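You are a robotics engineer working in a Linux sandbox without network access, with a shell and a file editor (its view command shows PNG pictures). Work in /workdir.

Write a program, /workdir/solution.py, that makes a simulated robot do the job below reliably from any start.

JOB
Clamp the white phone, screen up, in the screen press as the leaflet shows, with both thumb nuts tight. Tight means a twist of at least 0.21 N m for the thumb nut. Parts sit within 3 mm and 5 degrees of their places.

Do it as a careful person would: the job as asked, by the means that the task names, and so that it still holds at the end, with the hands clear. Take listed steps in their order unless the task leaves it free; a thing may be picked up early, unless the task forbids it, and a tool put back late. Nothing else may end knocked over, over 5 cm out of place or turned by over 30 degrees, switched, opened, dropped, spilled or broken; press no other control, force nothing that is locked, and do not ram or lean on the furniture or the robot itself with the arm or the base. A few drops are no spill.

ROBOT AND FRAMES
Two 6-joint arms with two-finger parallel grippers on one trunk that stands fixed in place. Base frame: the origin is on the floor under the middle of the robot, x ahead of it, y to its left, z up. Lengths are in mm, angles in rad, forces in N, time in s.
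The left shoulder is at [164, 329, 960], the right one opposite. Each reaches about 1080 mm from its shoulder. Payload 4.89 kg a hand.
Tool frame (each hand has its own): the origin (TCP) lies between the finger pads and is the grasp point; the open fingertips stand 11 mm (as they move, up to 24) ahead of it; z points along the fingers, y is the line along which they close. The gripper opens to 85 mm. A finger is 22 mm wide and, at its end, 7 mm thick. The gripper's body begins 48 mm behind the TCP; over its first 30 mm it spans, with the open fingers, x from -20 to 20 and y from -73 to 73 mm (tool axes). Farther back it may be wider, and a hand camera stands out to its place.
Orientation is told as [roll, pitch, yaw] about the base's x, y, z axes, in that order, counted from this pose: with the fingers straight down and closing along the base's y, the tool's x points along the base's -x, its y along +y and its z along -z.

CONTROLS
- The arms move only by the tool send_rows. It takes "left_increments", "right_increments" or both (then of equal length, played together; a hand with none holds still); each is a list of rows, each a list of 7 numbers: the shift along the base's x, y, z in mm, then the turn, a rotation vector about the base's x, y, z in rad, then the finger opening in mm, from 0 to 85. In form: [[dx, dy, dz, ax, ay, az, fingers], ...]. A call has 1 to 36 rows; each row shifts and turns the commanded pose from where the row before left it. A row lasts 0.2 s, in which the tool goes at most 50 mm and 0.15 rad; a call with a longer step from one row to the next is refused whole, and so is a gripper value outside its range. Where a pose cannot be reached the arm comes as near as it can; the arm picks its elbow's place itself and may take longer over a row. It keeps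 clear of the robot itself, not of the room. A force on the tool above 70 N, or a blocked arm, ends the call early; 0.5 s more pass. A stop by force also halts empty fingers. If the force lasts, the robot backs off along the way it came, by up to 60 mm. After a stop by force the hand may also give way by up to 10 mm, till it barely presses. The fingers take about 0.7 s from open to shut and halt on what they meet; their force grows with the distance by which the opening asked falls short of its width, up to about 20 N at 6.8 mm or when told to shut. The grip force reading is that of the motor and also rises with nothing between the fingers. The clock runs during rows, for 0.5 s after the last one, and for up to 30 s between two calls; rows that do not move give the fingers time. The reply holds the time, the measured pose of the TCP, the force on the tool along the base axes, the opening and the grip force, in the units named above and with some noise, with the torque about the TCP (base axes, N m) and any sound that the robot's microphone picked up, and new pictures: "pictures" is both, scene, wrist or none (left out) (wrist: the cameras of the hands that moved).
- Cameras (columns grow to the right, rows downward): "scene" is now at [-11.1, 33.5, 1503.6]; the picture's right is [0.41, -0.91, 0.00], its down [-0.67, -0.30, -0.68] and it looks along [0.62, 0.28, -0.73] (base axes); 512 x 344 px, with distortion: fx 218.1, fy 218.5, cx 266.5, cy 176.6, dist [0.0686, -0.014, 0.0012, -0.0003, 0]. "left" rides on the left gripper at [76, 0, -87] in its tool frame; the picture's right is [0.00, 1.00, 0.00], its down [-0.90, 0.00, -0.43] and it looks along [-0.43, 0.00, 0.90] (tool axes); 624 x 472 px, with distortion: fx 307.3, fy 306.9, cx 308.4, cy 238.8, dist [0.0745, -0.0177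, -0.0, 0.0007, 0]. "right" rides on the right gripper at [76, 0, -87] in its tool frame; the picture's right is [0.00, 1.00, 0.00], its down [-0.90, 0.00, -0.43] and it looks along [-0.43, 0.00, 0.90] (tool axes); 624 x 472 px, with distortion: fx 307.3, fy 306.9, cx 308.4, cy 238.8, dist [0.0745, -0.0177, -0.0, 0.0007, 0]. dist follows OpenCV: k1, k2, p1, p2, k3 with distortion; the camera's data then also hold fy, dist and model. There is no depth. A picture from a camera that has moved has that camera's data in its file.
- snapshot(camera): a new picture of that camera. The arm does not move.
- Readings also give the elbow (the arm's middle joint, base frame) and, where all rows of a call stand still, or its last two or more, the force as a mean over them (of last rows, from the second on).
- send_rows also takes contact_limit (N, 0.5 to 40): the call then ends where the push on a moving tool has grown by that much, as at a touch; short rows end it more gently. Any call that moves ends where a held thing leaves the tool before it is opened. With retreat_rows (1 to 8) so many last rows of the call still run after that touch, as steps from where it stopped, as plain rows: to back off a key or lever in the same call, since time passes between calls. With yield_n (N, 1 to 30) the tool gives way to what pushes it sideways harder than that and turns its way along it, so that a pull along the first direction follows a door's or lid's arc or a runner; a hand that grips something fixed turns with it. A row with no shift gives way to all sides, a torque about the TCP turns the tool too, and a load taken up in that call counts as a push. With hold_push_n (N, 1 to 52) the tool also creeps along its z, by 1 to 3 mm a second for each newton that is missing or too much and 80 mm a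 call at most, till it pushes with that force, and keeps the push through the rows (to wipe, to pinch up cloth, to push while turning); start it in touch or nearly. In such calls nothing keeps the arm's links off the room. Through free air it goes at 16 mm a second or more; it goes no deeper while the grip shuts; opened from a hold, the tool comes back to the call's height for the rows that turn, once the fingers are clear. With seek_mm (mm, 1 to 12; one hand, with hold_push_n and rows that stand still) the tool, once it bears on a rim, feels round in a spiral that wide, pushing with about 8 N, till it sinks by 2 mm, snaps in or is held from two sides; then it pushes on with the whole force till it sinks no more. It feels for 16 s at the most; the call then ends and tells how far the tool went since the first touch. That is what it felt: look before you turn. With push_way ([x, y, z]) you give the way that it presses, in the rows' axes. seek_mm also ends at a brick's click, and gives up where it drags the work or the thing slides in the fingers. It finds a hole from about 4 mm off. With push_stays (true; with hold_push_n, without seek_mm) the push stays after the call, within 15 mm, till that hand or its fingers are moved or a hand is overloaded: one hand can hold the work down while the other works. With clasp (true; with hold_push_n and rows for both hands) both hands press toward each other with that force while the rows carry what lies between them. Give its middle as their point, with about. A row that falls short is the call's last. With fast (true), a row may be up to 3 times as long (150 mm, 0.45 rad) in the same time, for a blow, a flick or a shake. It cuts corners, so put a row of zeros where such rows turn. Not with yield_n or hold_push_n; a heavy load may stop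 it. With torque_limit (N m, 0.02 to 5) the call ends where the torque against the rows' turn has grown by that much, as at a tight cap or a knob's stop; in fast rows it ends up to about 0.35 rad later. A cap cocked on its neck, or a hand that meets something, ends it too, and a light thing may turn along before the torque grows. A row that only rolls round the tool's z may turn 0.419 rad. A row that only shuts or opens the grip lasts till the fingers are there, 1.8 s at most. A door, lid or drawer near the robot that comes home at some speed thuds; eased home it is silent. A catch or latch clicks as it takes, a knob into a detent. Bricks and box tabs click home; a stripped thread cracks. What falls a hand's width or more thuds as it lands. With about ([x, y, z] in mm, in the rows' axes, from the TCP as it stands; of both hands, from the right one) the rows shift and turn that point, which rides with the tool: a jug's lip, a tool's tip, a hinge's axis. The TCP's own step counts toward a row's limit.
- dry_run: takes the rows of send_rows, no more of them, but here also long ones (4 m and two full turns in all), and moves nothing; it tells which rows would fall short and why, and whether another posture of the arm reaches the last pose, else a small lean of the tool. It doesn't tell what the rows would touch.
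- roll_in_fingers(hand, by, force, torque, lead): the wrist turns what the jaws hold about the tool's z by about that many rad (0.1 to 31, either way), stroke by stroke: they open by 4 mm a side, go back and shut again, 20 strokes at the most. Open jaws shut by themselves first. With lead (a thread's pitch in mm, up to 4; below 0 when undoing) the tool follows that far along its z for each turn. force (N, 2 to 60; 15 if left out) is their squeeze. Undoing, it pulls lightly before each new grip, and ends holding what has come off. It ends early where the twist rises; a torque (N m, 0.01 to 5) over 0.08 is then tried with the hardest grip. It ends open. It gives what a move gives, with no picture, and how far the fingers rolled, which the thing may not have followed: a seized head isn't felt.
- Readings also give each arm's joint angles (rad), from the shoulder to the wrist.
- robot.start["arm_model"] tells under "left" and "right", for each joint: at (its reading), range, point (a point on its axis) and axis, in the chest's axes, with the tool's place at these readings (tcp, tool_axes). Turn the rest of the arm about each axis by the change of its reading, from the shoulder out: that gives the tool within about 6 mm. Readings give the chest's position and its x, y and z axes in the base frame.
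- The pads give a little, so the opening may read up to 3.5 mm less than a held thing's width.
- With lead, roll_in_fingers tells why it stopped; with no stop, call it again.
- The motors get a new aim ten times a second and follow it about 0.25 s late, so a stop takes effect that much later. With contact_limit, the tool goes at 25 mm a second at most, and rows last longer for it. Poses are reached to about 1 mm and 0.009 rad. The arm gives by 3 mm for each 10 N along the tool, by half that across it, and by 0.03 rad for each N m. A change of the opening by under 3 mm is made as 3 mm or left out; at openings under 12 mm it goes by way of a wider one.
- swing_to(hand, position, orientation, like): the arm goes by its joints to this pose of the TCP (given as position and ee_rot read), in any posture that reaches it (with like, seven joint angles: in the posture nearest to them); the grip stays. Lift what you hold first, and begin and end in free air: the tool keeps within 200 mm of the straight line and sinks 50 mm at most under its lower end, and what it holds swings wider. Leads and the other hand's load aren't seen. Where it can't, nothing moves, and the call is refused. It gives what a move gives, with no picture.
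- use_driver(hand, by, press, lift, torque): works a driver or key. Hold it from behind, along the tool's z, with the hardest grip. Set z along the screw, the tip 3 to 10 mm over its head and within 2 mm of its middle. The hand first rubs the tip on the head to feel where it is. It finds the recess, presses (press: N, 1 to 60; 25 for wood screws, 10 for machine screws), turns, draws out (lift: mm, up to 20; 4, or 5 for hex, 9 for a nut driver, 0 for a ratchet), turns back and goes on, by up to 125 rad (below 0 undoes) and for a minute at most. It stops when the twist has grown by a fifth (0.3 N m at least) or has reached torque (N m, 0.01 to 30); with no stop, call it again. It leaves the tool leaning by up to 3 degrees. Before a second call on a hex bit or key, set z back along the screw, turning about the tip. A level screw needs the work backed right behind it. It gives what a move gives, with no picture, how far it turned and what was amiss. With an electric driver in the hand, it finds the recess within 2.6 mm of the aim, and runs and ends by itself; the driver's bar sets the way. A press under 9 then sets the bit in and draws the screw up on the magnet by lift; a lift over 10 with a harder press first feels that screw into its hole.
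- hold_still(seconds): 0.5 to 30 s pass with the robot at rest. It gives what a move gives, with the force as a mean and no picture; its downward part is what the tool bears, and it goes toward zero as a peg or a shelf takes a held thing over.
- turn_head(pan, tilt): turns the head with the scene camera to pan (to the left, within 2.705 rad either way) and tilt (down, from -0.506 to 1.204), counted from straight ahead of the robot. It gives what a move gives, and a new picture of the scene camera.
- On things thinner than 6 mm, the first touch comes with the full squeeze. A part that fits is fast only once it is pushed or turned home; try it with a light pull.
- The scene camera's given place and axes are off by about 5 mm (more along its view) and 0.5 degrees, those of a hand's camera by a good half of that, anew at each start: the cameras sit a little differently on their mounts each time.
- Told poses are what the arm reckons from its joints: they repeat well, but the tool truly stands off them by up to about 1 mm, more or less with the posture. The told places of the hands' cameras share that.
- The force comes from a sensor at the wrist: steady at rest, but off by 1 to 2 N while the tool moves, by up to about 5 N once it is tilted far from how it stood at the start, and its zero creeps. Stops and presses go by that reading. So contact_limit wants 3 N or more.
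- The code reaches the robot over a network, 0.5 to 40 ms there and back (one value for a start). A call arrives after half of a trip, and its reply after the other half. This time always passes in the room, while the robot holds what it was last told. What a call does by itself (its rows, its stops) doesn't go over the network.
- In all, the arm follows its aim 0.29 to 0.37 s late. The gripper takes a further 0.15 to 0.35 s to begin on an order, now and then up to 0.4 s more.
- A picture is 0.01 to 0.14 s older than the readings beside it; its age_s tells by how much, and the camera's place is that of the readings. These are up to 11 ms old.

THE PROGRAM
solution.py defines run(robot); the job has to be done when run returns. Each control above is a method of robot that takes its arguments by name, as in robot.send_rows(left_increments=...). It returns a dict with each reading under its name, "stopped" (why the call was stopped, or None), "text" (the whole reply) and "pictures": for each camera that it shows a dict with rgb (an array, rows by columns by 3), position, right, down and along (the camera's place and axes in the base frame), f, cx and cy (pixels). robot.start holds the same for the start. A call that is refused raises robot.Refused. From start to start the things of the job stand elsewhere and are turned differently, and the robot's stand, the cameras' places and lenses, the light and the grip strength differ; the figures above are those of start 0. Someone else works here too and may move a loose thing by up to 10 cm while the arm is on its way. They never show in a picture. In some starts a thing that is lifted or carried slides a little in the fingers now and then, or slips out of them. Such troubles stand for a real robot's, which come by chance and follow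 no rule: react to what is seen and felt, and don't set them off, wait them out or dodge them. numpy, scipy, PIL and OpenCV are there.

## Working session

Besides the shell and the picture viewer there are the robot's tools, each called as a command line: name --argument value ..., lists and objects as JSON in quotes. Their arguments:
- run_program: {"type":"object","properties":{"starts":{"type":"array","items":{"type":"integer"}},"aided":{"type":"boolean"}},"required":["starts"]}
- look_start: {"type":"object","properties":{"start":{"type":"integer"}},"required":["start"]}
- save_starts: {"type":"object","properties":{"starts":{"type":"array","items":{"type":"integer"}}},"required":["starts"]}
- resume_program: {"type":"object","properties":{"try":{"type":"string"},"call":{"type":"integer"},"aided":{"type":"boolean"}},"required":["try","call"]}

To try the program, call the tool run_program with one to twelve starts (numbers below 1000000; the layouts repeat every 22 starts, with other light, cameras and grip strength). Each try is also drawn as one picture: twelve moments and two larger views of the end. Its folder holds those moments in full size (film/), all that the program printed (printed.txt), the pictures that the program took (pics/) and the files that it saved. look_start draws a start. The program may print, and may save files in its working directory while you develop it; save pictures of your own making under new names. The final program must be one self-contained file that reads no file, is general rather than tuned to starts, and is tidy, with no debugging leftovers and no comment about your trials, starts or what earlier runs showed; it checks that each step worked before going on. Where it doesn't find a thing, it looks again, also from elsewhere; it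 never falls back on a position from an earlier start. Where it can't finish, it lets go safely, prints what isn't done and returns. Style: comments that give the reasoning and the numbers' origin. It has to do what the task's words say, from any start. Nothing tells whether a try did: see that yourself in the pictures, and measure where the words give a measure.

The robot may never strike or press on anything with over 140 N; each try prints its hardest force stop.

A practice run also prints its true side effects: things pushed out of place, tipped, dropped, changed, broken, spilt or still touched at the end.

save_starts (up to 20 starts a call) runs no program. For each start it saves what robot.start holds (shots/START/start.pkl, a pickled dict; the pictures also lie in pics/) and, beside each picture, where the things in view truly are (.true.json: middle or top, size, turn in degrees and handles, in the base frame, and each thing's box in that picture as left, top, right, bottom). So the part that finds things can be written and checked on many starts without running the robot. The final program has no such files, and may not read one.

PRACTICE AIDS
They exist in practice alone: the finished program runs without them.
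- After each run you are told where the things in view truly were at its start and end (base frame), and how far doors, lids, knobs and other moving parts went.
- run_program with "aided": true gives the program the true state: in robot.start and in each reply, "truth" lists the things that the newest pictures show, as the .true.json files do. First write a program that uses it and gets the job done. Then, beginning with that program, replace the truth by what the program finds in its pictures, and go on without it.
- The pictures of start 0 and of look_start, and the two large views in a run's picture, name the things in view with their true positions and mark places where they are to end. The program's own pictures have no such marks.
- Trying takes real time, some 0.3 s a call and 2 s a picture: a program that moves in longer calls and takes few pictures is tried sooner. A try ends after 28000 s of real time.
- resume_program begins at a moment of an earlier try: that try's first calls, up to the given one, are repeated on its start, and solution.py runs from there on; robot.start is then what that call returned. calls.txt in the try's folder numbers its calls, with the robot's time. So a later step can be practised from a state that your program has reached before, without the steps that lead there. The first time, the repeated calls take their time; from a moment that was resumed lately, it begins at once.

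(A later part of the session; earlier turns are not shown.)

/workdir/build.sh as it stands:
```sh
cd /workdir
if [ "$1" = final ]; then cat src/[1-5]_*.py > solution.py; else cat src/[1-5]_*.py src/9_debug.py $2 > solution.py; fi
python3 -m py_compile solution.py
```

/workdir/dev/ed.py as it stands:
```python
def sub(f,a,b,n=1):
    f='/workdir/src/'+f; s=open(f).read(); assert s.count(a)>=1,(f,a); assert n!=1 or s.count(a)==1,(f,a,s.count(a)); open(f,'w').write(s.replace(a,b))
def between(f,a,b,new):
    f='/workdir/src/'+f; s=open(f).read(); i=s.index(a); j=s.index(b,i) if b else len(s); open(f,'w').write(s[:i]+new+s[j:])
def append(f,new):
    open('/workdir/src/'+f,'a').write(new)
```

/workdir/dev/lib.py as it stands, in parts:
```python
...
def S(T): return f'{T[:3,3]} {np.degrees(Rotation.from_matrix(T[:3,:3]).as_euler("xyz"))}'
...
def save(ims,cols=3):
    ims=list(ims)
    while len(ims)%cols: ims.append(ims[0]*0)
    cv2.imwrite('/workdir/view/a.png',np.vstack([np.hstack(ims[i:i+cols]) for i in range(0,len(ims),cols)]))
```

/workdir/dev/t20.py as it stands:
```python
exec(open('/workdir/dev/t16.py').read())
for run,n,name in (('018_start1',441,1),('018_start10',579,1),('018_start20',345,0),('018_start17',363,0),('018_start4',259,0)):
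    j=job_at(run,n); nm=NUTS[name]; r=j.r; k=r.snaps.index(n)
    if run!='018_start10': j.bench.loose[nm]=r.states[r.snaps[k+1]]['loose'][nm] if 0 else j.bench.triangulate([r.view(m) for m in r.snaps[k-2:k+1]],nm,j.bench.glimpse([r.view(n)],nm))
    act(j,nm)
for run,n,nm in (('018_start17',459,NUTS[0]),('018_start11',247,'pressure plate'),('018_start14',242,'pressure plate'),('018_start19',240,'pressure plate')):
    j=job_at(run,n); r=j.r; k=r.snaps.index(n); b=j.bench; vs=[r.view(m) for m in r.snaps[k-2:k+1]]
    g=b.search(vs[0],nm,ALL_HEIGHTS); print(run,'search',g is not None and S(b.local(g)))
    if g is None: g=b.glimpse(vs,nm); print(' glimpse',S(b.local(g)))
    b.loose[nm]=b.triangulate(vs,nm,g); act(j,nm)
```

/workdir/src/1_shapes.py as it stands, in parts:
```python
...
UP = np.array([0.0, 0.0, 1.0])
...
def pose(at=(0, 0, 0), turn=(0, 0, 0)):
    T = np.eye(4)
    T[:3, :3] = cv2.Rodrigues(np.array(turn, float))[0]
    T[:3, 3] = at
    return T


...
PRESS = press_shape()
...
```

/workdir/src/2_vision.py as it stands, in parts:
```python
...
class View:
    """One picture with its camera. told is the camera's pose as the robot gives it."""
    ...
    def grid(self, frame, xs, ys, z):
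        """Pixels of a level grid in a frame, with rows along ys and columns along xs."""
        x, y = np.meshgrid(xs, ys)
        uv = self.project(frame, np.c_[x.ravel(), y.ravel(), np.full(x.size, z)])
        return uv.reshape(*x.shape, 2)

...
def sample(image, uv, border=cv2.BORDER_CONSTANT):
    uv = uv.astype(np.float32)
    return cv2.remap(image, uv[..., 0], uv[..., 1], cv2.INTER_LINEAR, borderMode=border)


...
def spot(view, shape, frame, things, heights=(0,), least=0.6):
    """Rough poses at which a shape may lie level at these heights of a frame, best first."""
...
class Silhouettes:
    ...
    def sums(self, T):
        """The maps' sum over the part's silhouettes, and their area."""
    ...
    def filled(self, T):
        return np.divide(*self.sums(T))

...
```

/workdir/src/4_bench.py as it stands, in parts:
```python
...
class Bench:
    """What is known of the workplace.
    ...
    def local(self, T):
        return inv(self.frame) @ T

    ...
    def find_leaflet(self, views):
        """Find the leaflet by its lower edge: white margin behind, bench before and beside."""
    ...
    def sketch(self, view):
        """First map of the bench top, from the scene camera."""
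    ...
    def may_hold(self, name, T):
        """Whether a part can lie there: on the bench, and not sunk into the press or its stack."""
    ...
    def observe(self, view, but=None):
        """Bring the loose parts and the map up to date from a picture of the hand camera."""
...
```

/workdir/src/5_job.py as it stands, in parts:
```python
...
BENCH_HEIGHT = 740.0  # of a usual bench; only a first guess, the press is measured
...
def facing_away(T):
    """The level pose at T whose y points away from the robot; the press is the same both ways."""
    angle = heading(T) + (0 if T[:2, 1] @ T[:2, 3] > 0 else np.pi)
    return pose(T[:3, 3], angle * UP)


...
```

View /workdir/view/a.png

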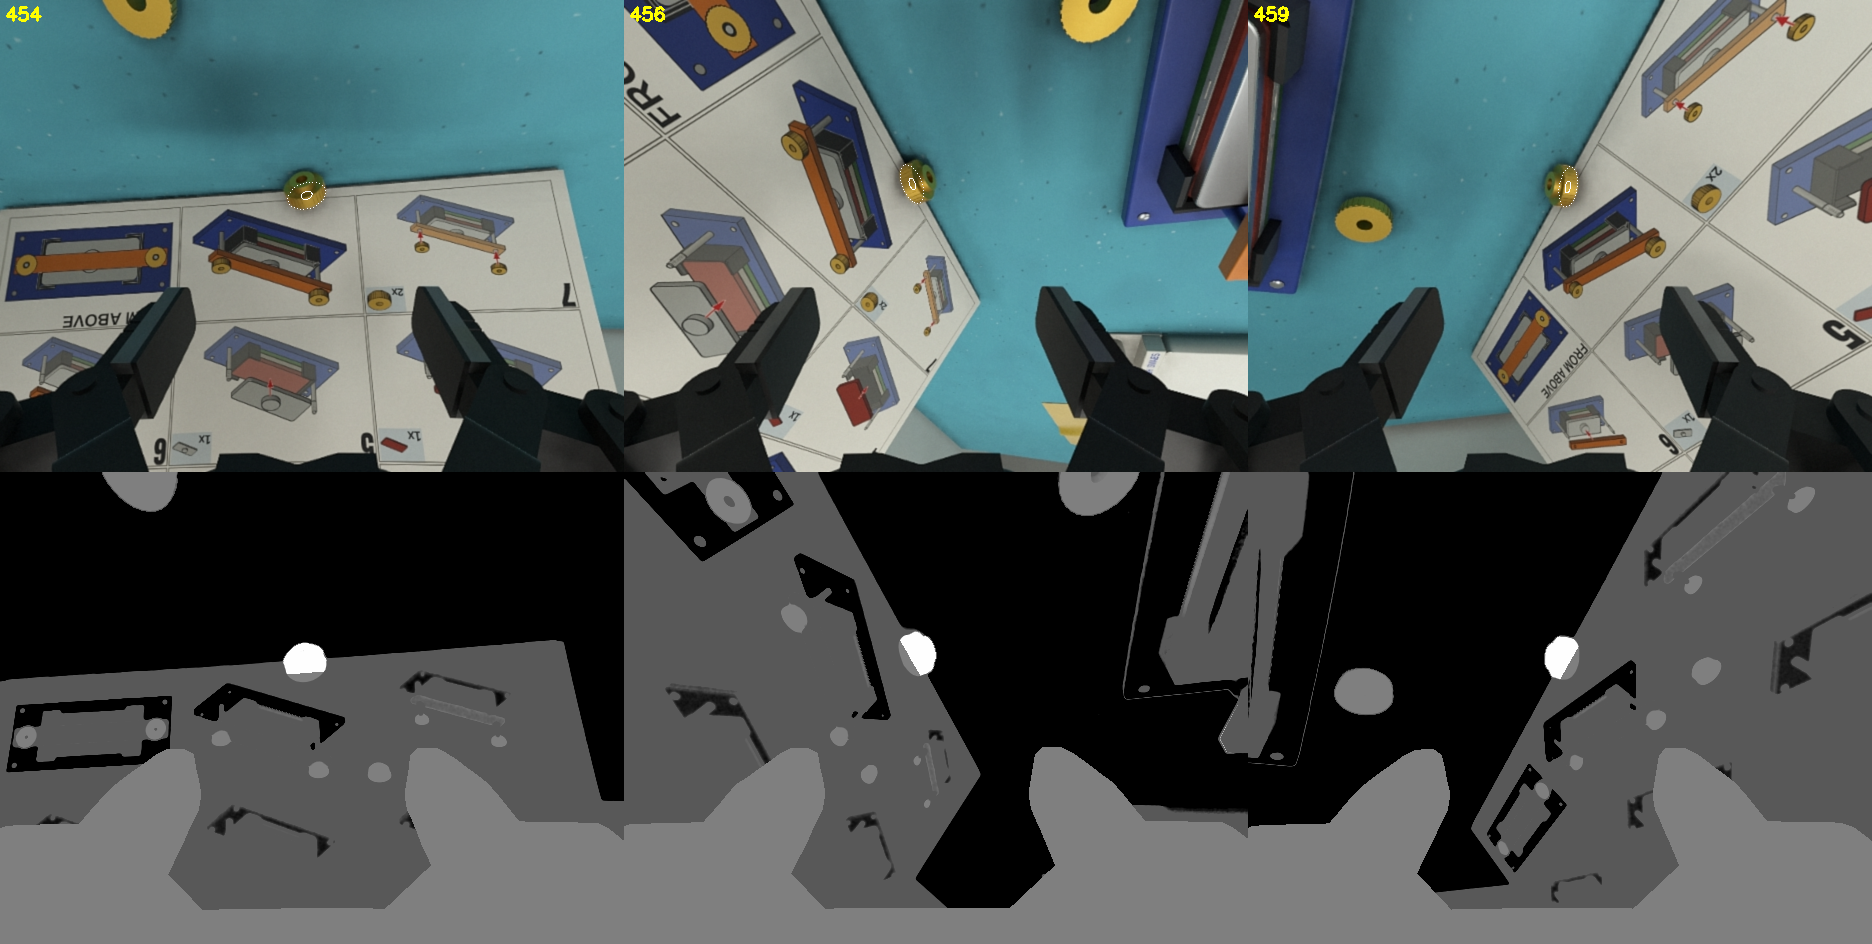

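```bash
cd /workdir && cat > /tmp/e3.py <<'E'
exec(open('/workdir/dev/ed.py').read())
B,J='4_bench.py','5_job.py'
between(B,'        fits = [fit for fit in fits if fit.good','    def observe(','''        T = max(tumbled, key=silhouettes.sums)
        fits = [fit for fit in fits if fit.good and self.may_hold(name, fit.T) and (
            fit.match > 0.75 or silhouettes.sums(fit.T)[0] > 0.85 * silhouettes.sums(T)[0])]
        if fits:
            return max(fits, key=lambda fit: fit.match + 0.2 * fit.share).T
        return T if silhouettes.filled(T) > 0.5 and self.may_hold(name, T) else None

''')
E
python3 /tmp/e3.py; python3 dev/t20.py 2>&1 | grep " at \|glimpse" | cut -c1-200; sh build.sh
```

```text
second thumb nut at [ 88.58 -30.6   11.93] [ 2.9   2.03 -0.01]
second thumb nut at [ 98.65 -30.22  27.92] [ 151.12    0.   -113.4 ]
first thumb nut at [-82.55  83.2   15.12] [179.69   0.48 -38.65]
first thumb nut at [-23.81 147.86  13.94] [  93.61    0.   -156.27]
first thumb nut at [-15.6   66.8   15.01] [179.4    0.61  -3.48]
 glimpse [-39.79 170.6   20.  ] [ 0.  0. -0.]
first thumb nut at [-37.41 172.7   13.87] [  92.51    0.   -168.71]
pressure plate at [ 0.58 -0.58 37.33] [-0.35 -0.07 -0.23]
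pressure plate at [ 0.16 -3.84 38.79] [-3.55 -0.15 -0.63]
pressure plate at [  1.1  -19.37  39.74] [-5.29  0.07  0.45]
```

run_program --starts '[22,23,24,25,26,27,28,29,39,41,42,43]'

```text
start 22: the program ran to its end; ended at 932 s after 325 calls; force stops 0; side effects: none; picture: runs/020_start22/film.png
truly, at the start (base frame, mm): green pad middle [687.0, 661.0, 744.0], turned -145.0 degrees; white phone middle [466.0, 522.0, 745.0], turned -93.0 degrees; red pad middle [879.0, 296.0, 744.0], turned 134.0 degrees; pressure plate middle [810.0, 207.0, 748.0], turned 121.0 degrees; bridge bar middle [625.0, 282.0, 745.0], turned 135.0 degrees; thumb nut middle [582.0, 571.0, 747.0], turned -17.0 degrees; thumb nut middle [593.0, 448.0, 747.0], turned 5.0 degrees; cleaning tray middle [399.0, 732.0, 754.0], turned -45.0 degrees
truly, at the end (base frame, mm): green pad middle [731.0, 497.0, 756.0], turned 135.0 degrees; white phone middle [731.0, 497.0, 765.0], turned -45.0 degrees; red pad middle [731.0, 497.0, 773.0], turned 135.0 degrees; pressure plate middle [731.0, 497.0, 785.0], turned 135.0 degrees; bridge bar middle [731.0, 497.0, 798.0], turned 135.0 degrees; thumb nut middle [667.0, 561.0, 811.0], turned 151.0 degrees; thumb nut middle [794.0, 433.0, 810.0], turned -19.0 degrees
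Stopped: the last check did not work out. Not done: last check.

start 23: the program ran to its end; ended at 1081 s after 373 calls; force stops 0; side effects: none; picture: runs/020_start23/film.png
truly, at the start (base frame, mm): green pad middle [849.0, 2.0, 744.0], turned -23.0 degrees; white phone middle [714.0, -61.0, 745.0], turned 93.0 degrees; red pad middle [820.0, -464.0, 744.0], turned 172.0 degrees; pressure plate middle [762.0, -302.0, 748.0], turned 123.0 degrees; bridge bar middle [642.0, -211.0, 745.0], turned 96.0 degrees; thumb nut middle [952.0, -103.0, 747.0], turned -47.0 degrees; thumb nut middle [739.0, -171.0, 747.0], turned 139.0 degrees; cleaning tray middle [800.0, 185.0, 754.0], turned -90.0 degrees
truly, at the end (base frame, mm): green pad middle [868.0, -215.0, 756.0], turned -90.0 degrees; white phone middle [868.0, -215.0, 765.0], turned 90.0 degrees; red pad middle [868.0, -214.0, 773.0], turned -90.0 degrees; pressure plate middle [868.0, -215.0, 785.0], turned 90.0 degrees; bridge bar middle [868.0, -215.0, 798.0], turned 90.0 degrees; thumb nut middle [868.0, -125.0, 811.0], turned -49.0 degrees; thumb nut middle [868.0, -305.0, 811.0], turned 171.0 degrees; microfibre cloth middle [823.0, 495.0, 742.0], its own corners [[644.0, 627.0, 741.0], [687.0, 318.0, 741.0], [1002.0, 366.0, 741.0], [957.0, 667.0, 741.0]], 99% lying open; swab tube middle [718.0, 730.0, 779.0], turned -90.0 degrees; dust brush middle [708.0, 815.0, 781.0], turned -90.0 degrees; air blower middle [838.0, 735.0, 792.0], turned -90.0 degrees
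fitting the phone: stopped in row 15 (right hand): the held thing left the tool; the commanded pose is now the measured one; trying again
fitting the bridge bar: stopped in row 6 (right hand): the held thing left the tool; the commanded pose is now the measured one; trying again
Stopped: the last check did not work out. Not done: last check.

start 24: the program ran to its end; ended at 970 s after 316 calls; force stops 0; side effects: none; picture: runs/020_start24/film.png
truly, at the start (base frame, mm): green pad middle [902.0, -67.0, 744.0], turned 87.0 degrees; white phone middle [763.0, -53.0, 745.0], turned -7.0 degrees; red pad middle [873.0, -447.0, 744.0], turned -102.0 degrees; pressure plate middle [708.0, -492.0, 748.0], turned -160.0 degrees; bridge bar middle [681.0, -316.0, 745.0], turned -86.0 degrees; thumb nut middle [654.0, -68.0, 747.0], turned -126.0 degrees; thumb nut middle [734.0, -238.0, 747.0], turned -173.0 degrees; cleaning tray middle [800.0, 135.0, 754.0], turned -90.0 degrees
truly, at the end (base frame, mm): green pad middle [868.0, -265.0, 756.0], turned 90.0 degrees; white phone middle [868.0, -265.0, 765.0], turned -90.0 degrees; red pad middle [869.0, -265.0, 773.0], turned -90.0 degrees; pressure plate middle [869.0, -265.0, 785.0], turned -90.0 degrees; bridge bar middle [868.0, -265.0, 798.0], turned -90.0 degrees; thumb nut middle [868.0, -355.0, 811.0], turned -146.0 degrees; thumb nut middle [868.0, -175.0, 811.0], turned -97.0 degrees; microfibre cloth middle [823.0, 445.0, 742.0], its own corners [[644.0, 577.0, 741.0], [687.0, 268.0, 741.0], [1002.0, 316.0, 741.0], [957.0, 617.0, 741.0]], 99% lying open; swab tube middle [718.0, 680.0, 779.0], turned -90.0 degrees
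Stopped: the last check did not work out. Not done: last check.

start 25: the program ran to its end; ended at 1140 s after 379 calls; force stops 0; side effects: none; picture: runs/020_start25/film.png
truly, at the start (base frame, mm): green pad middle [923.0, -48.0, 744.0], turned -172.0 degrees; white phone middle [723.0, -116.0, 745.0], turned -89.0 degrees; red pad middle [848.0, -401.0, 744.0], turned -80.0 degrees; pressure plate middle [727.0, -296.0, 748.0], turned -90.0 degrees; bridge bar middle [652.0, -288.0, 745.0], turned -86.0 degrees; thumb nut middle [946.0, -408.0, 747.0], turned -175.0 degrees; thumb nut middle [938.0, -248.0, 747.0], turned -50.0 degrees
truly, at the end (base frame, mm): green pad middle [868.0, -215.0, 756.0], turned 90.0 degrees; white phone middle [868.0, -215.0, 765.0], turned -90.0 degrees; red pad middle [868.0, -215.0, 773.0], turned -90.0 degrees; pressure plate middle [868.0, -215.0, 785.0], turned -90.0 degrees; bridge bar middle [868.0, -215.0, 798.0], turned -90.0 degrees; thumb nut middle [868.0, -305.0, 810.0], turned 168.0 degrees; thumb nut middle [868.0, -125.0, 811.0], turned 63.0 degrees; microfibre cloth middle [823.0, 495.0, 742.0], its own corners [[644.0, 627.0, 741.0], [687.0, 318.0, 741.0], [1002.0, 366.0, 741.0], [957.0, 667.0, 741.0]], 99% lying open
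fitting the green pad: the green pad is not where it was; trying again
fitting the green pad: stopped in row 11 (right hand): the held thing left the tool; the commanded pose is now the measured one; trying again
fitting the phone: stopped in row 6 (right hand): the held thing left the tool; the commanded pose is now the measured one; trying again
fitting the pressure plate: stopped in row 9 (right hand): the held thing left the tool; the commanded pose is now the measured one; trying again
The phone is clamped; each thumb nut took a twist of 0.24 N m or more.

start 26: the program ran to its end; ended at 273 s after 140 calls; force stops 0; side effects: none; picture: runs/020_start26/film.png
truly, at the start (base frame, mm): green pad middle [877.0, -30.0, 744.0], turned -87.0 degrees; white phone middle [725.0, -156.0, 745.0], turned -83.0 degrees; red pad middle [871.0, -452.0, 744.0], turned 133.0 degrees; pressure plate middle [732.0, -421.0, 748.0], turned 108.0 degrees; bridge bar middle [644.0, -87.0, 745.0], turned -98.0 degrees; thumb nut middle [966.0, -184.0, 747.0], turned 62.0 degrees; thumb nut middle [980.0, -133.0, 747.0], turned 98.0 degrees; cleaning tray middle [800.0, 185.0, 754.0], turned -90.0 degrees
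truly, at the end (base frame, mm): green pad middle [868.0, -215.0, 756.0], turned -90.0 degrees; white phone middle [868.0, -215.0, 765.0], turned -90.0 degrees; red pad middle [871.0, -452.0, 744.0], turned 133.0 degrees; pressure plate middle [732.0, -421.0, 748.0], turned 108.0 degrees; bridge bar middle [644.0, -87.0, 745.0], turned -98.0 degrees; thumb nut middle [966.0, -184.0, 747.0], turned 62.0 degrees; thumb nut middle [980.0, -133.0, 747.0], turned 98.0 degrees; microfibre cloth middle [823.0, 495.0, 742.0], its own corners [[644.0, 627.0, 741.0], [687.0, 318.0, 741.0], [1002.0, 366.0, 741.0], [957.0, 667.0, 741.0]], 99% lying open; swab tube middle [718.0, 730.0, 779.0], turned -90.0 degrees
orearm on something outside); the commanded pose is now the measured one; trying again
fitting the red pad: stopped in row 5 (right hand): the arm was blocked; the commanded pose is now the measured one; trying again
fitting the red pad: stopped in row 6 (right hand): the arm was blocked (forearm on something outside); the commanded pose is now the measured one; trying again
fitting the red pad: stopped in row 7 (right hand): the arm was blocked (forearm on something outside); the commanded pose is now the measured one; trying again
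fitting the red pad: stopped in row 5 (right hand): the arm was blocked (forearm on something outside); the commanded pose is now the measured one; trying again
fitting the red pad: stopped in row 6 (right hand): the arm was blocked; the commanded pose is now the measured one; trying again
fitting the red pad: stopped in row 6 (right hand): the arm was blocked; the commanded pose is now the measured one; trying again
fitting the red pad: stopped in row 6 (right hand): the arm was blocked (forearm on something outside); the commanded pose is now the measured one; trying again
fitting the red pad: stopped in row 6 (right hand): the arm was blocked; the commanded pose is now the measured one; trying again
fitting the red pad: stopped in row 8 (right hand): the arm was blocked (forearm on something outside); the commanded pose is now the measured one; trying again
fitting the red pad: stopped in row 7 (right hand): the arm was blocked (forearm on something outside); the commanded pose is now the measured one; trying again
fitting the red pad: stopped in row 7 (right hand): the arm was blocked; the commanded pose is now the measured one; trying again
fitting the red pad: stopped in row 6 (right hand): the arm was blocked (forearm on something outside); the commanded pose is now the measured one; trying again
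fitting the red pad: stopped in row 5 (right hand): the arm was blocked (forearm on something outside); the commanded pose is now the measured one; trying again
fitting the red pad: stopped in row 7 (right hand): the arm was blocked (forearm on something outside); the commanded pose is now the measured one; trying again
fitting the red pad: stopped in row 7 (right hand): the arm was blocked (forearm on something outside); the commanded pose is now the measured one; trying again
Stopped: fitting the red pad did not work out. Not done: red pad, pressure plate, bridge bar, first thumb nut, second thumb nut, tightening, last check.

start 27: the program ran to its end; ended at 1032 s after 357 calls; force stops 0; side effects: none; picture: runs/020_start27/film.png
truly, at the start (base frame, mm): green pad middle [907.0, -129.0, 744.0], turned -72.0 degrees; white phone middle [771.0, -177.0, 745.0], turned 17.0 degrees; red pad middle [899.0, -498.0, 744.0], turned -127.0 degrees; pressure plate middle [738.0, -502.0, 748.0], turned -33.0 degrees; bridge bar middle [664.0, -265.0, 745.0], turned -88.0 degrees; thumb nut middle [930.0, -383.0, 747.0], turned -74.0 degrees; thumb nut middle [726.0, -396.0, 747.0], turned -7.0 degrees; cleaning tray middle [800.0, 85.0, 754.0], turned -90.0 degrees
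truly, at the end (base frame, mm): green pad middle [868.0, -315.0, 756.0], turned -90.0 degrees; white phone middle [868.0, -314.0, 764.0], turned 90.0 degrees; red pad middle [868.0, -314.0, 773.0], turned -90.0 degrees; pressure plate middle [868.0, -314.0, 785.0], turned -90.0 degrees; bridge bar middle [869.0, -315.0, 798.0], turned -90.0 degrees; thumb nut middle [868.0, -225.0, 811.0], turned 170.0 degrees; thumb nut middle [868.0, -405.0, 809.0], turned -18.0 degrees; microfibre cloth middle [823.0, 395.0, 742.0], its own corners [[644.0, 527.0, 741.0], [687.0, 218.0, 741.0], [1002.0, 266.0, 741.0], [957.0, 567.0, 741.0]], 99% lying open; swab tube middle [718.0, 630.0, 779.0], turned -90.0 degrees
The phone is clamped; each thumb nut took a twist of 0.24 N m or more.

start 28: the program ran to its end; ended at 1052 s after 377 calls; force stops 0; side effects: none; picture: runs/020_start28/film.png
truly, at the start (base frame, mm): green pad middle [905.0, -33.0, 744.0], turned 1.0 degrees; white phone middle [732.0, -19.0, 745.0], turned -105.0 degrees; red pad middle [907.0, -434.0, 744.0], turned 83.0 degrees; pressure plate middle [792.0, -377.0, 748.0], turned -66.0 degrees; bridge bar middle [665.0, -260.0, 745.0], turned -91.0 degrees; thumb nut middle [930.0, 33.0, 747.0], turned -28.0 degrees; thumb nut middle [645.0, -41.0, 747.0], turned -109.0 degrees; cleaning tray middle [800.0, 185.0, 754.0], turned -90.0 degrees
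truly, at the end (base frame, mm): green pad middle [868.0, -215.0, 756.0], turned -90.0 degrees; white phone middle [868.0, -215.0, 765.0], turned -90.0 degrees; red pad middle [868.0, -215.0, 773.0], turned 90.0 degrees; pressure plate middle [868.0, -216.0, 785.0], turned -90.0 degrees; bridge bar middle [869.0, -215.0, 798.0], turned -90.0 degrees; thumb nut middle [868.0, -125.0, 811.0], turned 1.0 degrees; thumb nut middle [868.0, -305.0, 811.0], turned -92.0 degrees; swab tube middle [718.0, 730.0, 779.0], turned -90.0 degrees; microfibre cloth middle [823.0, 495.0, 742.0], its own corners [[644.0, 627.0, 741.0], [687.0, 318.0, 741.0], [1002.0, 366.0, 741.0], [957.0, 667.0, 741.0]], 99% lying open
fitting the phone: the phone is not where it was; trying again
fitting the first thumb nut: the arm fell short; trying again
The phone is clamped; each thumb nut took a twist of 0.24 N m or more.

start 29: the program ran to its end; ended at 996 s after 325 calls; force stops 0; side effects: none; picture: runs/020_start29/film.png
truly, at the start (base frame, mm): green pad middle [905.0, -67.0, 744.0], turned 3.0 degrees; white phone middle [745.0, -22.0, 745.0], turned 108.0 degrees; red pad middle [956.0, -479.0, 744.0], turned -99.0 degrees; pressure plate middle [719.0, -426.0, 748.0], turned -22.0 degrees; bridge bar middle [690.0, -222.0, 745.0], turned -82.0 degrees; thumb nut middle [782.0, -171.0, 747.0], turned 155.0 degrees; thumb nut middle [773.0, -277.0, 747.0], turned -130.0 degrees
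truly, at the end (base frame, mm): green pad middle [868.0, -215.0, 756.0], turned 90.0 degrees; white phone middle [868.0, -214.0, 765.0], turned 90.0 degrees; red pad middle [869.0, -215.0, 773.0], turned -90.0 degrees; pressure plate middle [868.0, -215.0, 785.0], turned -90.0 degrees; bridge bar middle [868.0, -215.0, 798.0], turned -90.0 degrees; thumb nut middle [868.0, -305.0, 811.0], turned -93.0 degrees; thumb nut middle [868.0, -125.0, 810.0], turned -163.0 degrees; swab tube middle [718.0, 730.0, 779.0], turned -90.0 degrees; microfibre cloth middle [823.0, 495.0, 742.0], its own corners [[644.0, 627.0, 741.0], [687.0, 318.0, 741.0], [1002.0, 366.0, 741.0], [957.0, 667.0, 741.0]], 99% lying open
fitting the green pad: the green pad cannot be set in as it is held; trying again
fitting the second thumb nut: the second thumb nut is not where it was; trying again
The phone is clamped; each thumb nut took a twist of 0.24 N m or more.

start 39: the program ran to its end; ended at 1082 s after 372 calls; force stops 0; side effects: none; picture: runs/020_start39/film.png
truly, at the start (base frame, mm): green pad middle [942.0, -10.0, 744.0], turned 115.0 degrees; white phone middle [799.0, -12.0, 745.0], turned -90.0 degrees; red pad middle [941.0, -438.0, 744.0], turned 97.0 degrees; pressure plate middle [813.0, -478.0, 748.0], turned -95.0 degrees; bridge bar middle [686.0, -112.0, 745.0], turned -85.0 degrees; thumb nut middle [942.0, -249.0, 747.0], turned 154.0 degrees; thumb nut middle [946.0, -158.0, 747.0], turned -35.0 degrees; cleaning tray middle [800.0, 185.0, 754.0], turned -90.0 degrees
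truly, at the end (base frame, mm): green pad middle [868.0, -216.0, 756.0], turned 90.0 degrees; white phone middle [868.0, -214.0, 765.0], turned -90.0 degrees; red pad middle [868.0, -216.0, 773.0], turned 90.0 degrees; pressure plate middle [869.0, -215.0, 785.0], turned -90.0 degrees; bridge bar middle [868.0, -215.0, 798.0], turned -90.0 degrees; thumb nut middle [868.0, -125.0, 811.0], turned -78.0 degrees; thumb nut middle [868.0, -305.0, 810.0], turned -71.0 degrees; microfibre cloth middle [823.0, 495.0, 742.0], its own corners [[644.0, 627.0, 741.0], [687.0, 318.0, 741.0], [1002.0, 366.0, 741.0], [957.0, 667.0, 741.0]], 99% lying open
fitting the phone: the phone is not where it was; trying again
The phone is clamped; each thumb nut took a twist of 0.24 N m or more.

start 41: the program ran to its end; ended at 906 s after 285 calls; force stops 0; side effects: none; picture: runs/020_start41/film.png
truly, at the start (base frame, mm): green pad middle [941.0, -117.0, 744.0], turned 82.0 degrees; white phone middle [762.0, -134.0, 745.0], turned -95.0 degrees; red pad middle [909.0, -525.0, 744.0], turned -95.0 degrees; pressure plate middle [687.0, -510.0, 748.0], turned -3.0 degrees; bridge bar middle [727.0, -355.0, 745.0], turned -80.0 degrees; thumb nut middle [654.0, -197.0, 747.0], turned -88.0 degrees; thumb nut middle [939.0, -276.0, 747.0], turned 117.0 degrees
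truly, at the end (base frame, mm): green pad middle [868.0, -315.0, 756.0], turned 90.0 degrees; white phone middle [868.0, -315.0, 765.0], turned -90.0 degrees; red pad middle [868.0, -316.0, 773.0], turned -90.0 degrees; pressure plate middle [869.0, -315.0, 785.0], turned 90.0 degrees; bridge bar middle [868.0, -315.0, 798.0], turned -91.0 degrees; thumb nut middle [868.0, -405.0, 811.0], turned 35.0 degrees; thumb nut middle [868.0, -225.0, 810.0], turned 80.0 degrees; swab tube middle [718.0, 630.0, 779.0], turned -90.0 degrees; microfibre cloth middle [823.0, 395.0, 742.0], its own corners [[644.0, 527.0, 741.0], [687.0, 218.0, 741.0], [1002.0, 266.0, 741.0], [957.0, 567.0, 741.0]], 99% lying open
The phone is clamped; each thumb nut took a twist of 0.24 N m or more.

start 42: the program ran to its end; ended at 1009 s after 336 calls; force stops 0; side effects: none; picture: runs/020_start42/film.png
truly, at the start (base frame, mm): green pad middle [961.0, -18.0, 744.0], turned -89.0 degrees; white phone middle [824.0, -29.0, 745.0], turned -73.0 degrees; red pad middle [893.0, -388.0, 744.0], turned 161.0 degrees; pressure plate middle [741.0, -269.0, 748.0], turned -73.0 degrees; bridge bar middle [651.0, -264.0, 745.0], turned -97.0 degrees; thumb nut middle [940.0, -239.0, 747.0], turned 40.0 degrees; thumb nut middle [727.0, -129.0, 747.0], turned -38.0 degrees; cleaning tray middle [800.0, 185.0, 754.0], turned -90.0 degrees
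truly, at the end (base frame, mm): green pad middle [868.0, -215.0, 756.0], turned -90.0 degrees; white phone middle [867.0, -215.0, 765.0], turned -90.0 degrees; red pad middle [868.0, -216.0, 773.0], turned 90.0 degrees; pressure plate middle [868.0, -215.0, 785.0], turned -90.0 degrees; bridge bar middle [868.0, -215.0, 798.0], turned -90.0 degrees; thumb nut middle [868.0, -125.0, 811.0], turned 31.0 degrees; thumb nut middle [868.0, -305.0, 811.0], turned 33.0 degrees; swab tube middle [718.0, 730.0, 779.0], turned -90.0 degrees; microfibre cloth middle [823.0, 495.0, 742.0], its own corners [[644.0, 627.0, 741.0], [687.0, 318.0, 741.0], [1002.0, 366.0, 741.0], [957.0, 667.0, 741.0]], 99% lying open; dust brush middle [708.0, 815.0, 781.0], turned -90.0 degrees
fitting the pressure plate: stopped in row 6 (right hand): the held thing left the tool; the commanded pose is now the measured one; trying again
The phone is clamped; each thumb nut took a twist of 0.24 N m or more.

start 43: the program ran to its end; ended at 1087 s after 375 calls; force stops 0; side effects: none; picture: runs/020_start43/film.png
truly, at the start (base frame, mm): green pad middle [918.0, -30.0, 744.0], turned 119.0 degrees; white phone middle [753.0, -36.0, 745.0], turned -166.0 degrees; red pad middle [941.0, -394.0, 744.0], turned 123.0 degrees; pressure plate middle [687.0, -414.0, 748.0], turned 37.0 degrees; bridge bar middle [694.0, -240.0, 745.0], turned -130.0 degrees; thumb nut middle [803.0, -234.0, 747.0], turned -8.0 degrees; thumb nut middle [815.0, -453.0, 747.0], turned -6.0 degrees; cleaning tray middle [800.0, 185.0, 754.0], turned -90.0 degrees
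truly, at the end (base frame, mm): green pad middle [868.0, -215.0, 756.0], turned 90.0 degrees; white phone middle [868.0, -215.0, 765.0], turned 90.0 degrees; red pad middle [869.0, -215.0, 773.0], turned 90.0 degrees; pressure plate middle [868.0, -215.0, 785.0], turned 90.0 degrees; bridge bar middle [868.0, -214.0, 798.0], turned -90.0 degrees; thumb nut middle [868.0, -305.0, 810.0], turned -92.0 degrees; thumb nut middle [868.0, -125.0, 811.0], turned -146.0 degrees; microfibre cloth middle [823.0, 495.0, 742.0], its own corners [[644.0, 627.0, 741.0], [687.0, 318.0, 741.0], [1002.0, 366.0, 741.0], [957.0, 667.0, 741.0]], 99% lying open; swab tube middle [718.0, 730.0, 779.0], turned -90.0 degrees; dust brush middle [708.0, 815.0, 781.0], turned -90.0 degrees
The phone is clamped; each thumb nut took a twist of 0.24 N m or more.
```

```bash
cd /workdir; for s in 22 23 24 25 26 27 28 29 39 41 42 43; do echo -n "$s "; grep -o "edges [-0-9. ]*" runs/020_start$s/log.txt | xargs; done; awk '/mount ..phone.,. done True/{p=1} p' runs/020_start26/log.txt | cut -c1-280 | head -12; grep survey runs/020_start26/log.txt | cut -c1-400; cat > dev/t21.py <<'E'
exec(open('/workdir/dev/lib.py').read())
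c,d=pickle.load(open('/workdir/runs/'+sys.argv[1]+'/calls.pkl','rb'))
for n,s,t in d:
    if int(sys.argv[2])<=n<=int(sys.argv[3]):
        k=c[n-1][1]; rows=k.get('right_increments') or k.get('left_increments'); print(n,len(rows),s,np.degrees(t),c[n-1][2]['stopped'] and 'STOP')
E
grep -B6 "fell short" runs/020_start28/log.txt | cut -c1-250
```

```text
22 edges -2000 370.0 -272.0 edges -2000 370.0 -272.0 edges -2000 370.0 -270.0
23 edges -2000 372.0 -270.0 edges -2000 372.0 -270.0 edges -2000 370.0 -270.0
24 edges -2000 364.0 -268.0 edges -2000 364.0 -268.0 edges -2000 368.0 -270.0 edges -2000 368.0 -270.0
25 edges -2000 364.0 -266.0 edges -2000 364.0 -266.0 edges -2000 370.0 -270.0
26 edges -2000 2000 -266.0 edges -2000 2000 -266.0 edges -2000 2000 -270.0
27 edges -2000 366.0 -266.0 edges -2000 366.0 -266.0 edges -2000 368.0 -270.0
28 edges -2000 372.0 -272.0 edges -2000 372.0 -272.0 edges -2000 368.0 -270.0 edges -2000 368.0 -270.0
29 edges -2000 366.0 -266.0 edges -2000 366.0 -266.0 edges -2000 370.0 -270.0
39 edges -2000 364.0 -268.0 edges -2000 364.0 -268.0 edges -2000 368.0 -270.0
41 edges -2000 368.0 -272.0 edges -2000 368.0 -272.0 edges -2000 368.0 -270.0
42 edges -2000 360.0 -266.0 edges -2000 360.0 -266.0 edges -2000 368.0 -268.0
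43 edges -2000 364.0 -270.0 edges -2000 364.0 -270.0 edges -2000 370.0 -270.0 edges -2000 370.0 -270.0
 144.2 #67  mount ('phone',) done True
 147.9 #68      send_rows {} ['the right forearm leant on something, up to 26 N', 'stopped in row 15 (right hand): the arm was blocked (forearm on something outside); the commanded pose is now the measured one'] [890.6, -432.4, 868.2]  F [0.8, 0.2, 0.1] T [-0.01, 0.14, 0.0] 85.0
 147.9 #68  !! follow stopped in row 15 (right hand): the arm was blocked (forearm on something outside); the commanded pose is now the measur
 149.2 #69      send_rows {} ['the right forearm leant on something, up to 7 N'] [890.4, -432.5, 868.0]  F [1.0, 0.3, 0.3] T [-0.02, 0.17, -0.01] 85.0
 150.7 #70      send_rows {} ['the right forearm leant on something, up to 18 N'] [890.1, -432.6, 900.1]  F [0.0, 0.5, 0.1] T [-0.05, 0.02, 0.01] 85.0
 150.7 #70  recover () done 
 153.2 #71      send_rows {} ['the right forearm leant on something, up to 68 N', 'hardest press of base, trunk or arm so far: 63 N', 'stopped in row 5 (right hand): the arm was blocked (forearm on something outside); the commanded pose is now the measured one'] [890.9, -422.3, 8
 153.2 #71  !! follow stopped in row 5 (right hand): the arm was blocked (forearm on something outside); the commanded pose is now the measure
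 154.5 #72      send_rows {} ['hardest press of base, trunk or arm so far: 63 N'] [891.0, -422.1, 887.6]  F [0.4, 0.0, 0.5] T [0.02, 0.06, 0.0] 85.0
 156.0 #73      send_rows {} ['hardest press of base, trunk or arm so far: 63 N'] [891.0, -422.3, 920.1]  F [-0.3, 0.1, -0.1] T [0.01, -0.03, 0.0] 85.0
 156.0 #73  recover () done 
 158.7 #74      send_rows {} ['the right forearm leant on something, up to 49 N', 'hardest press of base, trunk or arm so far: 63 N', 'stopped in row 7 (right hand): the arm was blocked (forearm on something outside); the commanded pose is now the measured one'] [889.0, -423.1, 8
  54.9 #17  survey () edges -2000 2000 -270.0 green pad [876. -30. 740.]; red pad [ 870. -452.  740.]; first thu [ 980. -133.  741.]; second th [ 966. -184.  741.]; phone [ 724. -155.  741.]; pressure  [ 732. -421.  740.]; bridge ba [644. -87. 740.]
 383.8 #189 pick first thumb nut exact=True askew=False cost 0.0 w 29.1 stance [ 0.  0. -3.] grasp [ 0.03  0.05 27.29] [   0.1   -0.1 -179.9] open 28.7 slack 29 side 375
 388.4 #191 measure_held slid [-0.47  0.35  0.05] [-0.2  0.1 -0. ] at [-89.85   3.58  89.21] [ -0.1   0.3 -15.8] m 0.95
 393.0 #196 measure_held slid [-0.1   0.23  0.01] [-0.1  0.  -0. ] at [-89.91   0.46  84.77] [  0.1  -0.2 -15.4] m 0.92
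 394.5 #197     send_rows {'contact_limit': 7} [] [868.1, -124.3, 844.2]  F [0.2, -0.3, -0.1] T [0.05, 0.03, 0.01] 28.7
 394.5 #198 measure_held slid [-0.08  0.4   0.  ] [-0.2  0.  -0. ] at [-90.05   0.31  76.16] [  0.   -0.3 -15.4] m 0.93
 396.0 #199     send_rows {'contact_limit': 7} [] [867.8, -124.7, 839.1]  F [-3.2, -0.8, 3.9] T [-0.06, 0.03, 0.03] 28.7
 396.0 #199 !! follow the arm fell short
```

View /workdir/runs/020_start26/film.png

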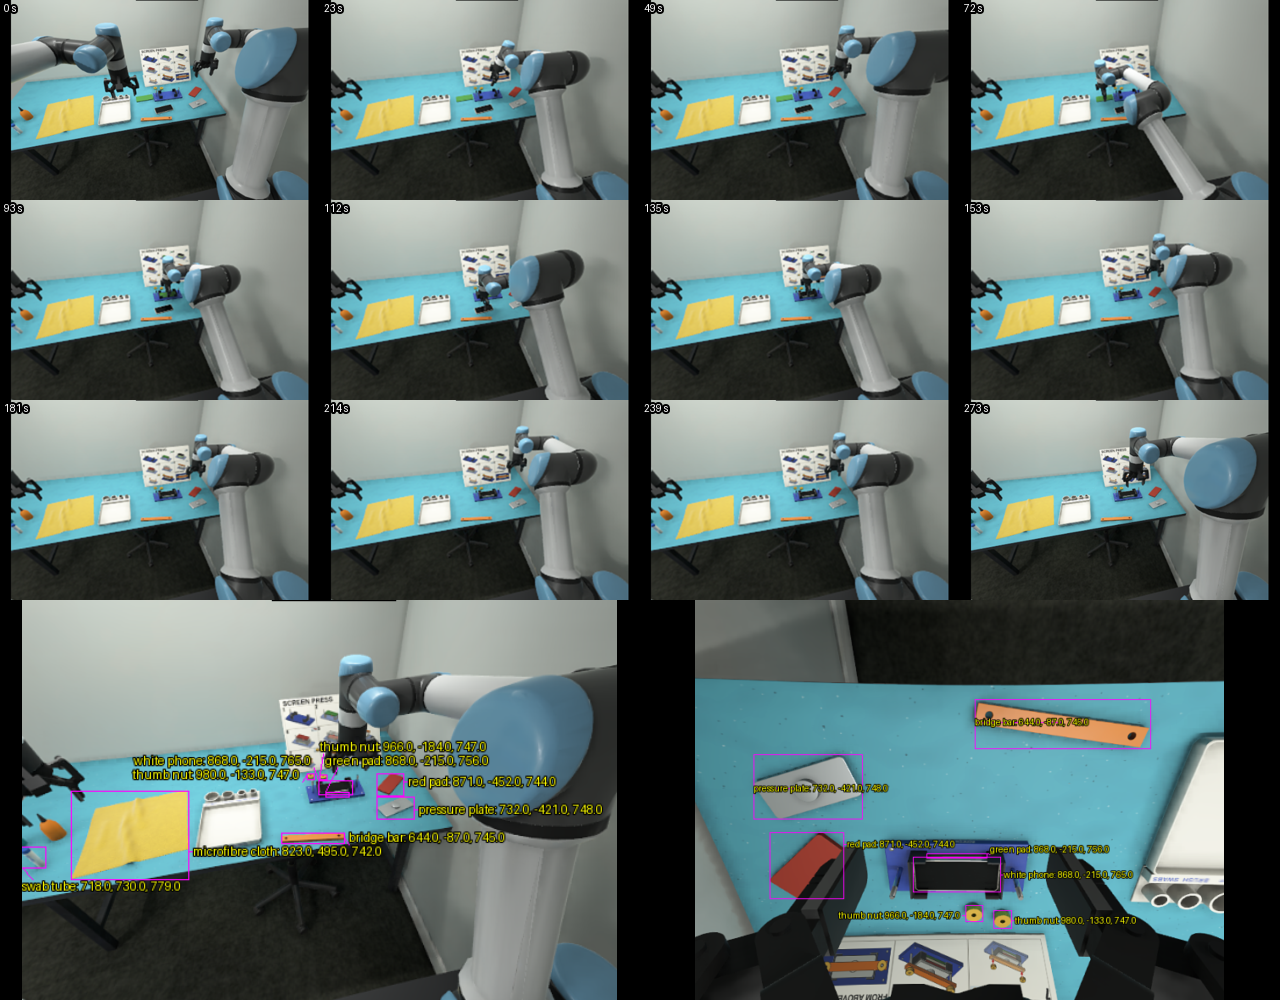

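```bash
cd /workdir && ls shots | xargs; python3 dev/t21.py 020_start28 150 200
```

```text
0 1 10 11 12 13 14 15 16 17 18 19 2 20 21 3 4 5 6 7 8 9
151 3 [-2.16  0.29 -3.9 ] [-0.28  0.09  0.33] None
152 4 [-2.26  0.29 -3.5 ] [-0.16  0.03  0.21] None
154 4 [-2.46  0.19 -3.79] [-0.16  0.03  0.21] None
155 7 [-2.56  0.29 -5.58] [-0.16  0.03  0.21] None
156 1 [-2.36  0.29 -3.98] [-0.16  0.03  0.21] None
157 4 [-2.37  0.39 -4.18] [-0.16  0.09  0.21] None
158 1 [-2.27  0.39 -4.08] [-0.16  0.03  0.21] None
159 23 [-3.03 -0.38 -4.87] [-0.    0.34 -0.1 ] None
161 19 [-2.88 -0.14 -4.64] [-0.11  0.23  0.21] None
163 11 [-3.57  0.01 -4.6 ] [0.14 0.22 0.33] None
165 1 [-3.57  0.01 -4.6 ] [0.14 0.22 0.33] None
166 3 [-3.08 -0.11 -4.45] [ 0.   -0.    0.23] None
167 2 [-2.86 -0.71 -4.99] [0.1  0.02 0.27] None
168 2 [-3.66 -0.02 -4.59] [0.1  0.02 0.27] None
169 2 [-3.13 -0.53 -4.49] [0.1  0.02 0.27] None
170 7 [-2.93 -0.45 -4.8 ] [0.1  0.02 0.27] None
171 1 [-3.03 -0.35 -3.8 ] [0.1  0.02 0.27] None
172 3 [-3.13 -0.45 -3.6 ] [0.1  0.02 0.27] None
174 11 [-3.16 -0.36 -4.31] [ 0. -0. -0.] None
175 5 [-3.36 -0.16 -3.81] [ 0. -0. -0.] None
176 1 [-3.36 -0.16 -3.91] [ 0. -0. -0.] None
177 4 [-3.27 -0.1  -4.51] [ 0. -0. -0.] None
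178 1 [-3.27 -0.   -4.41] [ 0. -0. -0.] None
179 12 [-3.6   0.16 -3.84] [0.   0.34 0.18] None
181 11 [-3.07  0.06 -4.62] [ 0.01  0.34 -0.11] None
183 1 [-3.07  0.06 -4.62] [ 0.01  0.34 -0.11] None
184 3 [-3.23 -0.18 -5.08] [-0.14  0.08 -0.11] None
185 2 [-3.07  0.22 -4.66] [-0.14  0.08 -0.11] None
186 8 [-3.26  0.21 -4.86] [-0.14  0.08 -0.11] None
187 1 [-3.26  0.21 -4.96] [-0.14  0.08 -0.11] None
188 3 [-3.26  0.01 -3.96] [-0.14  0.08 -0.11] None
190 19 [-3.17  0.18 -4.21] [-0.25  0.05  0.18] None
192 4 [-3.81 -0.36 -4.74] [-0.04  0.03 -0.09] None
193 2 [-3.26  0.74 -4.54] [-0.04  0.03 -0.09] None
194 2 [-2.8   0.1  -4.04] [-0.04  0.03 -0.09] None
195 2 [-3.8  -0.24 -3.94] [-0.04  0.03 -0.09] None
197 4 [-3.5  -0.44 -4.34] [-0.04  0.03 -0.09] None
200 3 [0. 0. 0.] [0. 0. 0.] None
```

save_starts --starts '[26,100,101,102,103,104,105,106,107,108,109,110,111,112,113,114,115,116,117,118]'

```text
shots/26: start.pkl, pics/000_scene.true.json, pics/000_right.true.json, pics/000_left.true.json
shots/100: start.pkl, pics/000_scene.true.json, pics/000_right.true.json, pics/000_left.true.json
shots/101: start.pkl, pics/000_scene.true.json, pics/000_right.true.json, pics/000_left.true.json
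shots/102: start.pkl, pics/000_scene.true.json, pics/000_right.true.json, pics/000_left.true.json
shots/103: start.pkl, pics/000_scene.true.json, pics/000_right.true.json, pics/000_left.true.json
shots/104: start.pkl, pics/000_scene.true.json, pics/000_right.true.json, pics/000_left.true.json
shots/105: start.pkl, pics/000_scene.true.json, pics/000_right.true.json, pics/000_left.true.json
shots/106: start.pkl, pics/000_scene.true.json, pics/000_right.true.json, pics/000_left.true.json
shots/107: start.pkl, pics/000_scene.true.json, pics/000_right.true.json, pics/000_left.true.json
shots/108: start.pkl, pics/000_scene.true.json, pics/000_right.true.json, pics/000_left.true.json
shots/109: start.pkl, pics/000_scene.true.json, pics/000_right.true.json, pics/000_left.true.json
shots/110: start.pkl, pics/000_scene.true.json, pics/000_right.true.json, pics/000_left.true.json
shots/111: start.pkl, pics/000_scene.true.json, pics/000_right.true.json, pics/000_left.true.json
shots/112: start.pkl, pics/000_scene.true.json, pics/000_right.true.json, pics/000_left.true.json
shots/113: start.pkl, pics/000_scene.true.json, pics/000_right.true.json, pics/000_left.true.json
shots/114: start.pkl, pics/000_scene.true.json, pics/000_right.true.json, pics/000_left.true.json
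shots/115: start.pkl, pics/000_scene.true.json, pics/000_right.true.json, pics/000_left.true.json
shots/116: start.pkl, pics/000_scene.true.json, pics/000_right.true.json, pics/000_left.true.json
shots/117: start.pkl, pics/000_scene.true.json, pics/000_right.true.json, pics/000_left.true.json
shots/118: start.pkl, pics/000_scene.true.json, pics/000_right.true.json, pics/000_left.true.json
```

```bash
cd /workdir && python3 dev/t21.py 020_start28 1 150 | awk 'NR%3==0' | head -45
```

```text
4 11 [-0.06 -0.07  0.18] [-0.2  -0.06 -0.15] None
10 35 [0.23 1.18 1.54] [ 0.13 -0.09 -0.21] None
16 22 [-0.2   0.67  2.08] [ 0.23  0.29 -0.1 ] None
22 1 [0.12 0.48 2.13] [-0.08  0.18  0.18] None
25 6 [-0.16  1.1   1.95] [-0.23 -0.02  0.19] None
29 36 [0.24 0.76 1.93] [-0.   -0.05 -0.02] None
34 4 [-0.35  1.12  1.69] [ 0.15  0.06 -0.03] None
37 4 [-0.18  0.82  1.3 ] [ 0.32  0.11 -0.03] None
41 18 [-0.23  0.77  1.08] [-0.    0.29  0.01] None
47 18 [-0.79  1.31  1.9 ] [ 0.   -0.06 -0.22] None
53 18 [-0.31  0.82  1.11] [-0.    0.11  0.01] None
58 4 [-1.4   1.58  0.07] [-0.37 -0.03  0.08] None
64 7 [-1.29  0.44 -1.12] [0.33 0.09 0.01] None
70 3 [-1.68  1.15 -1.69] [-0.43 -0.07  0.02] None
73 2 [-1.46  1.2  -1.48] [-0.35 -0.14  0.08] None
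76 6 [-1.49  1.31 -1.87] [-0.35 -0.14  0.08] None
81 2 [-1.37  0.98 -1.43] [-0.22 -0.18  0.18] None
85 7 [-1.77  1.18 -3.19] [ 0.06 -0.06  0.23] None
88 1 [-1.54  1.28 -1.69] [ 0.06 -0.06  0.23] None
93 24 [-2.15  0.77 -2.49] [ 0.37  0.17 -0.03] None
97 2 [-2.66  0.92 -3.18] [0.11 0.1  0.07] None
100 1 [-2.69  0.65 -3.94] [0.11 0.1  0.07] None
105 3 [-2.84  1.52 -2.89] [ 0.02 -0.04  0.26] None
109 4 [-2.82  1.42 -2.64] [ 0.02 -0.04  0.26] None
112 4 [-2.64  1.32 -2.89] [0.25 0.07 0.25] None
116 15 [-2.38  0.6  -3.64] [-0.17 -0.   -0.1 ] None
121 2 [-1.91  1.26 -3.26] [0.06 0.15 0.14] None
124 1 [-2.28  0.76 -3.34] [0.1  0.05 0.14] None
129 3 [-2.37  0.66 -3.14] [ 0.16  0.08 -0.15] None
133 1 [-2.37  0.36 -4.94] [ 0.85  0.08 -0.15] None
136 23 [-2.59  0.24 -3.09] [-0.    0.11 -0.1 ] None
142 1 [-2.84 -0.29 -4.34] [-0.31 -0.19  0.14] None
145 7 [-2.58  0.28 -4.16] [-0.23  0.12  0.15] None
149 20 [-2.    0.33 -3.79] [-0.02 -0.02  0.1 ] None
```

```bash
cd /workdir && cat > dev/t22.py <<'E'
exec(open('/workdir/dev/lib.py').read())
import os
ims=[]
for s in (sys.argv[1:] or sorted(os.listdir('/workdir/shots'),key=int)):
    st=pickle.load(open(f'/workdir/shots/{s}/start.pkl','rb')); v=View(st['pictures']['scene'])
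    f=spot(v,PRESS,pose(BENCH_HEIGHT*UP),[],least=0.35)
    if not f: print(s,'none'); continue
    b=Bench(facing_away(f[0])); b.sketch(v); b.find_leaflet([v])
    odd=not(b.left==-2000 and 352<b.right<380 and -280<b.front<-260) or b.leaflet is None
    if odd or sys.argv[1:]:
        print(s,S(b.frame),b.left,b.right,b.front,b.leaflet is not None and S(b.local(b.leaflet)))
        c=sample(v.rgb,v.grid(b.frame,b.XS,b.YS,0)).astype(np.uint8)[::-1,:,::-1]
        ims+=[c,cv2.cvtColor((b.cover[::-1]>0).astype(np.uint8)*255,cv2.COLOR_GRAY2BGR)]
if ims: save(ims[:8],2)
E
python3 dev/t22.py
```

```text
11 [ 930.96 -269.49  740.  ] [  0.     0.   -91.77] -2000 382.0 -276.0 [102. 142.   0.] [0. 0. 6.]
15 [708.01 481.76 740.  ] [  0.     0.   -46.63] -2000 356.0 -260.0 [-14. 136.   0.] [ 0.  0. -3.]
26 [ 857.01 -223.1   740.  ] [  0.     0.   -91.77] -2000 2000 -266.0 [ 46. 168.   0.] [0. 0. 3.]
```

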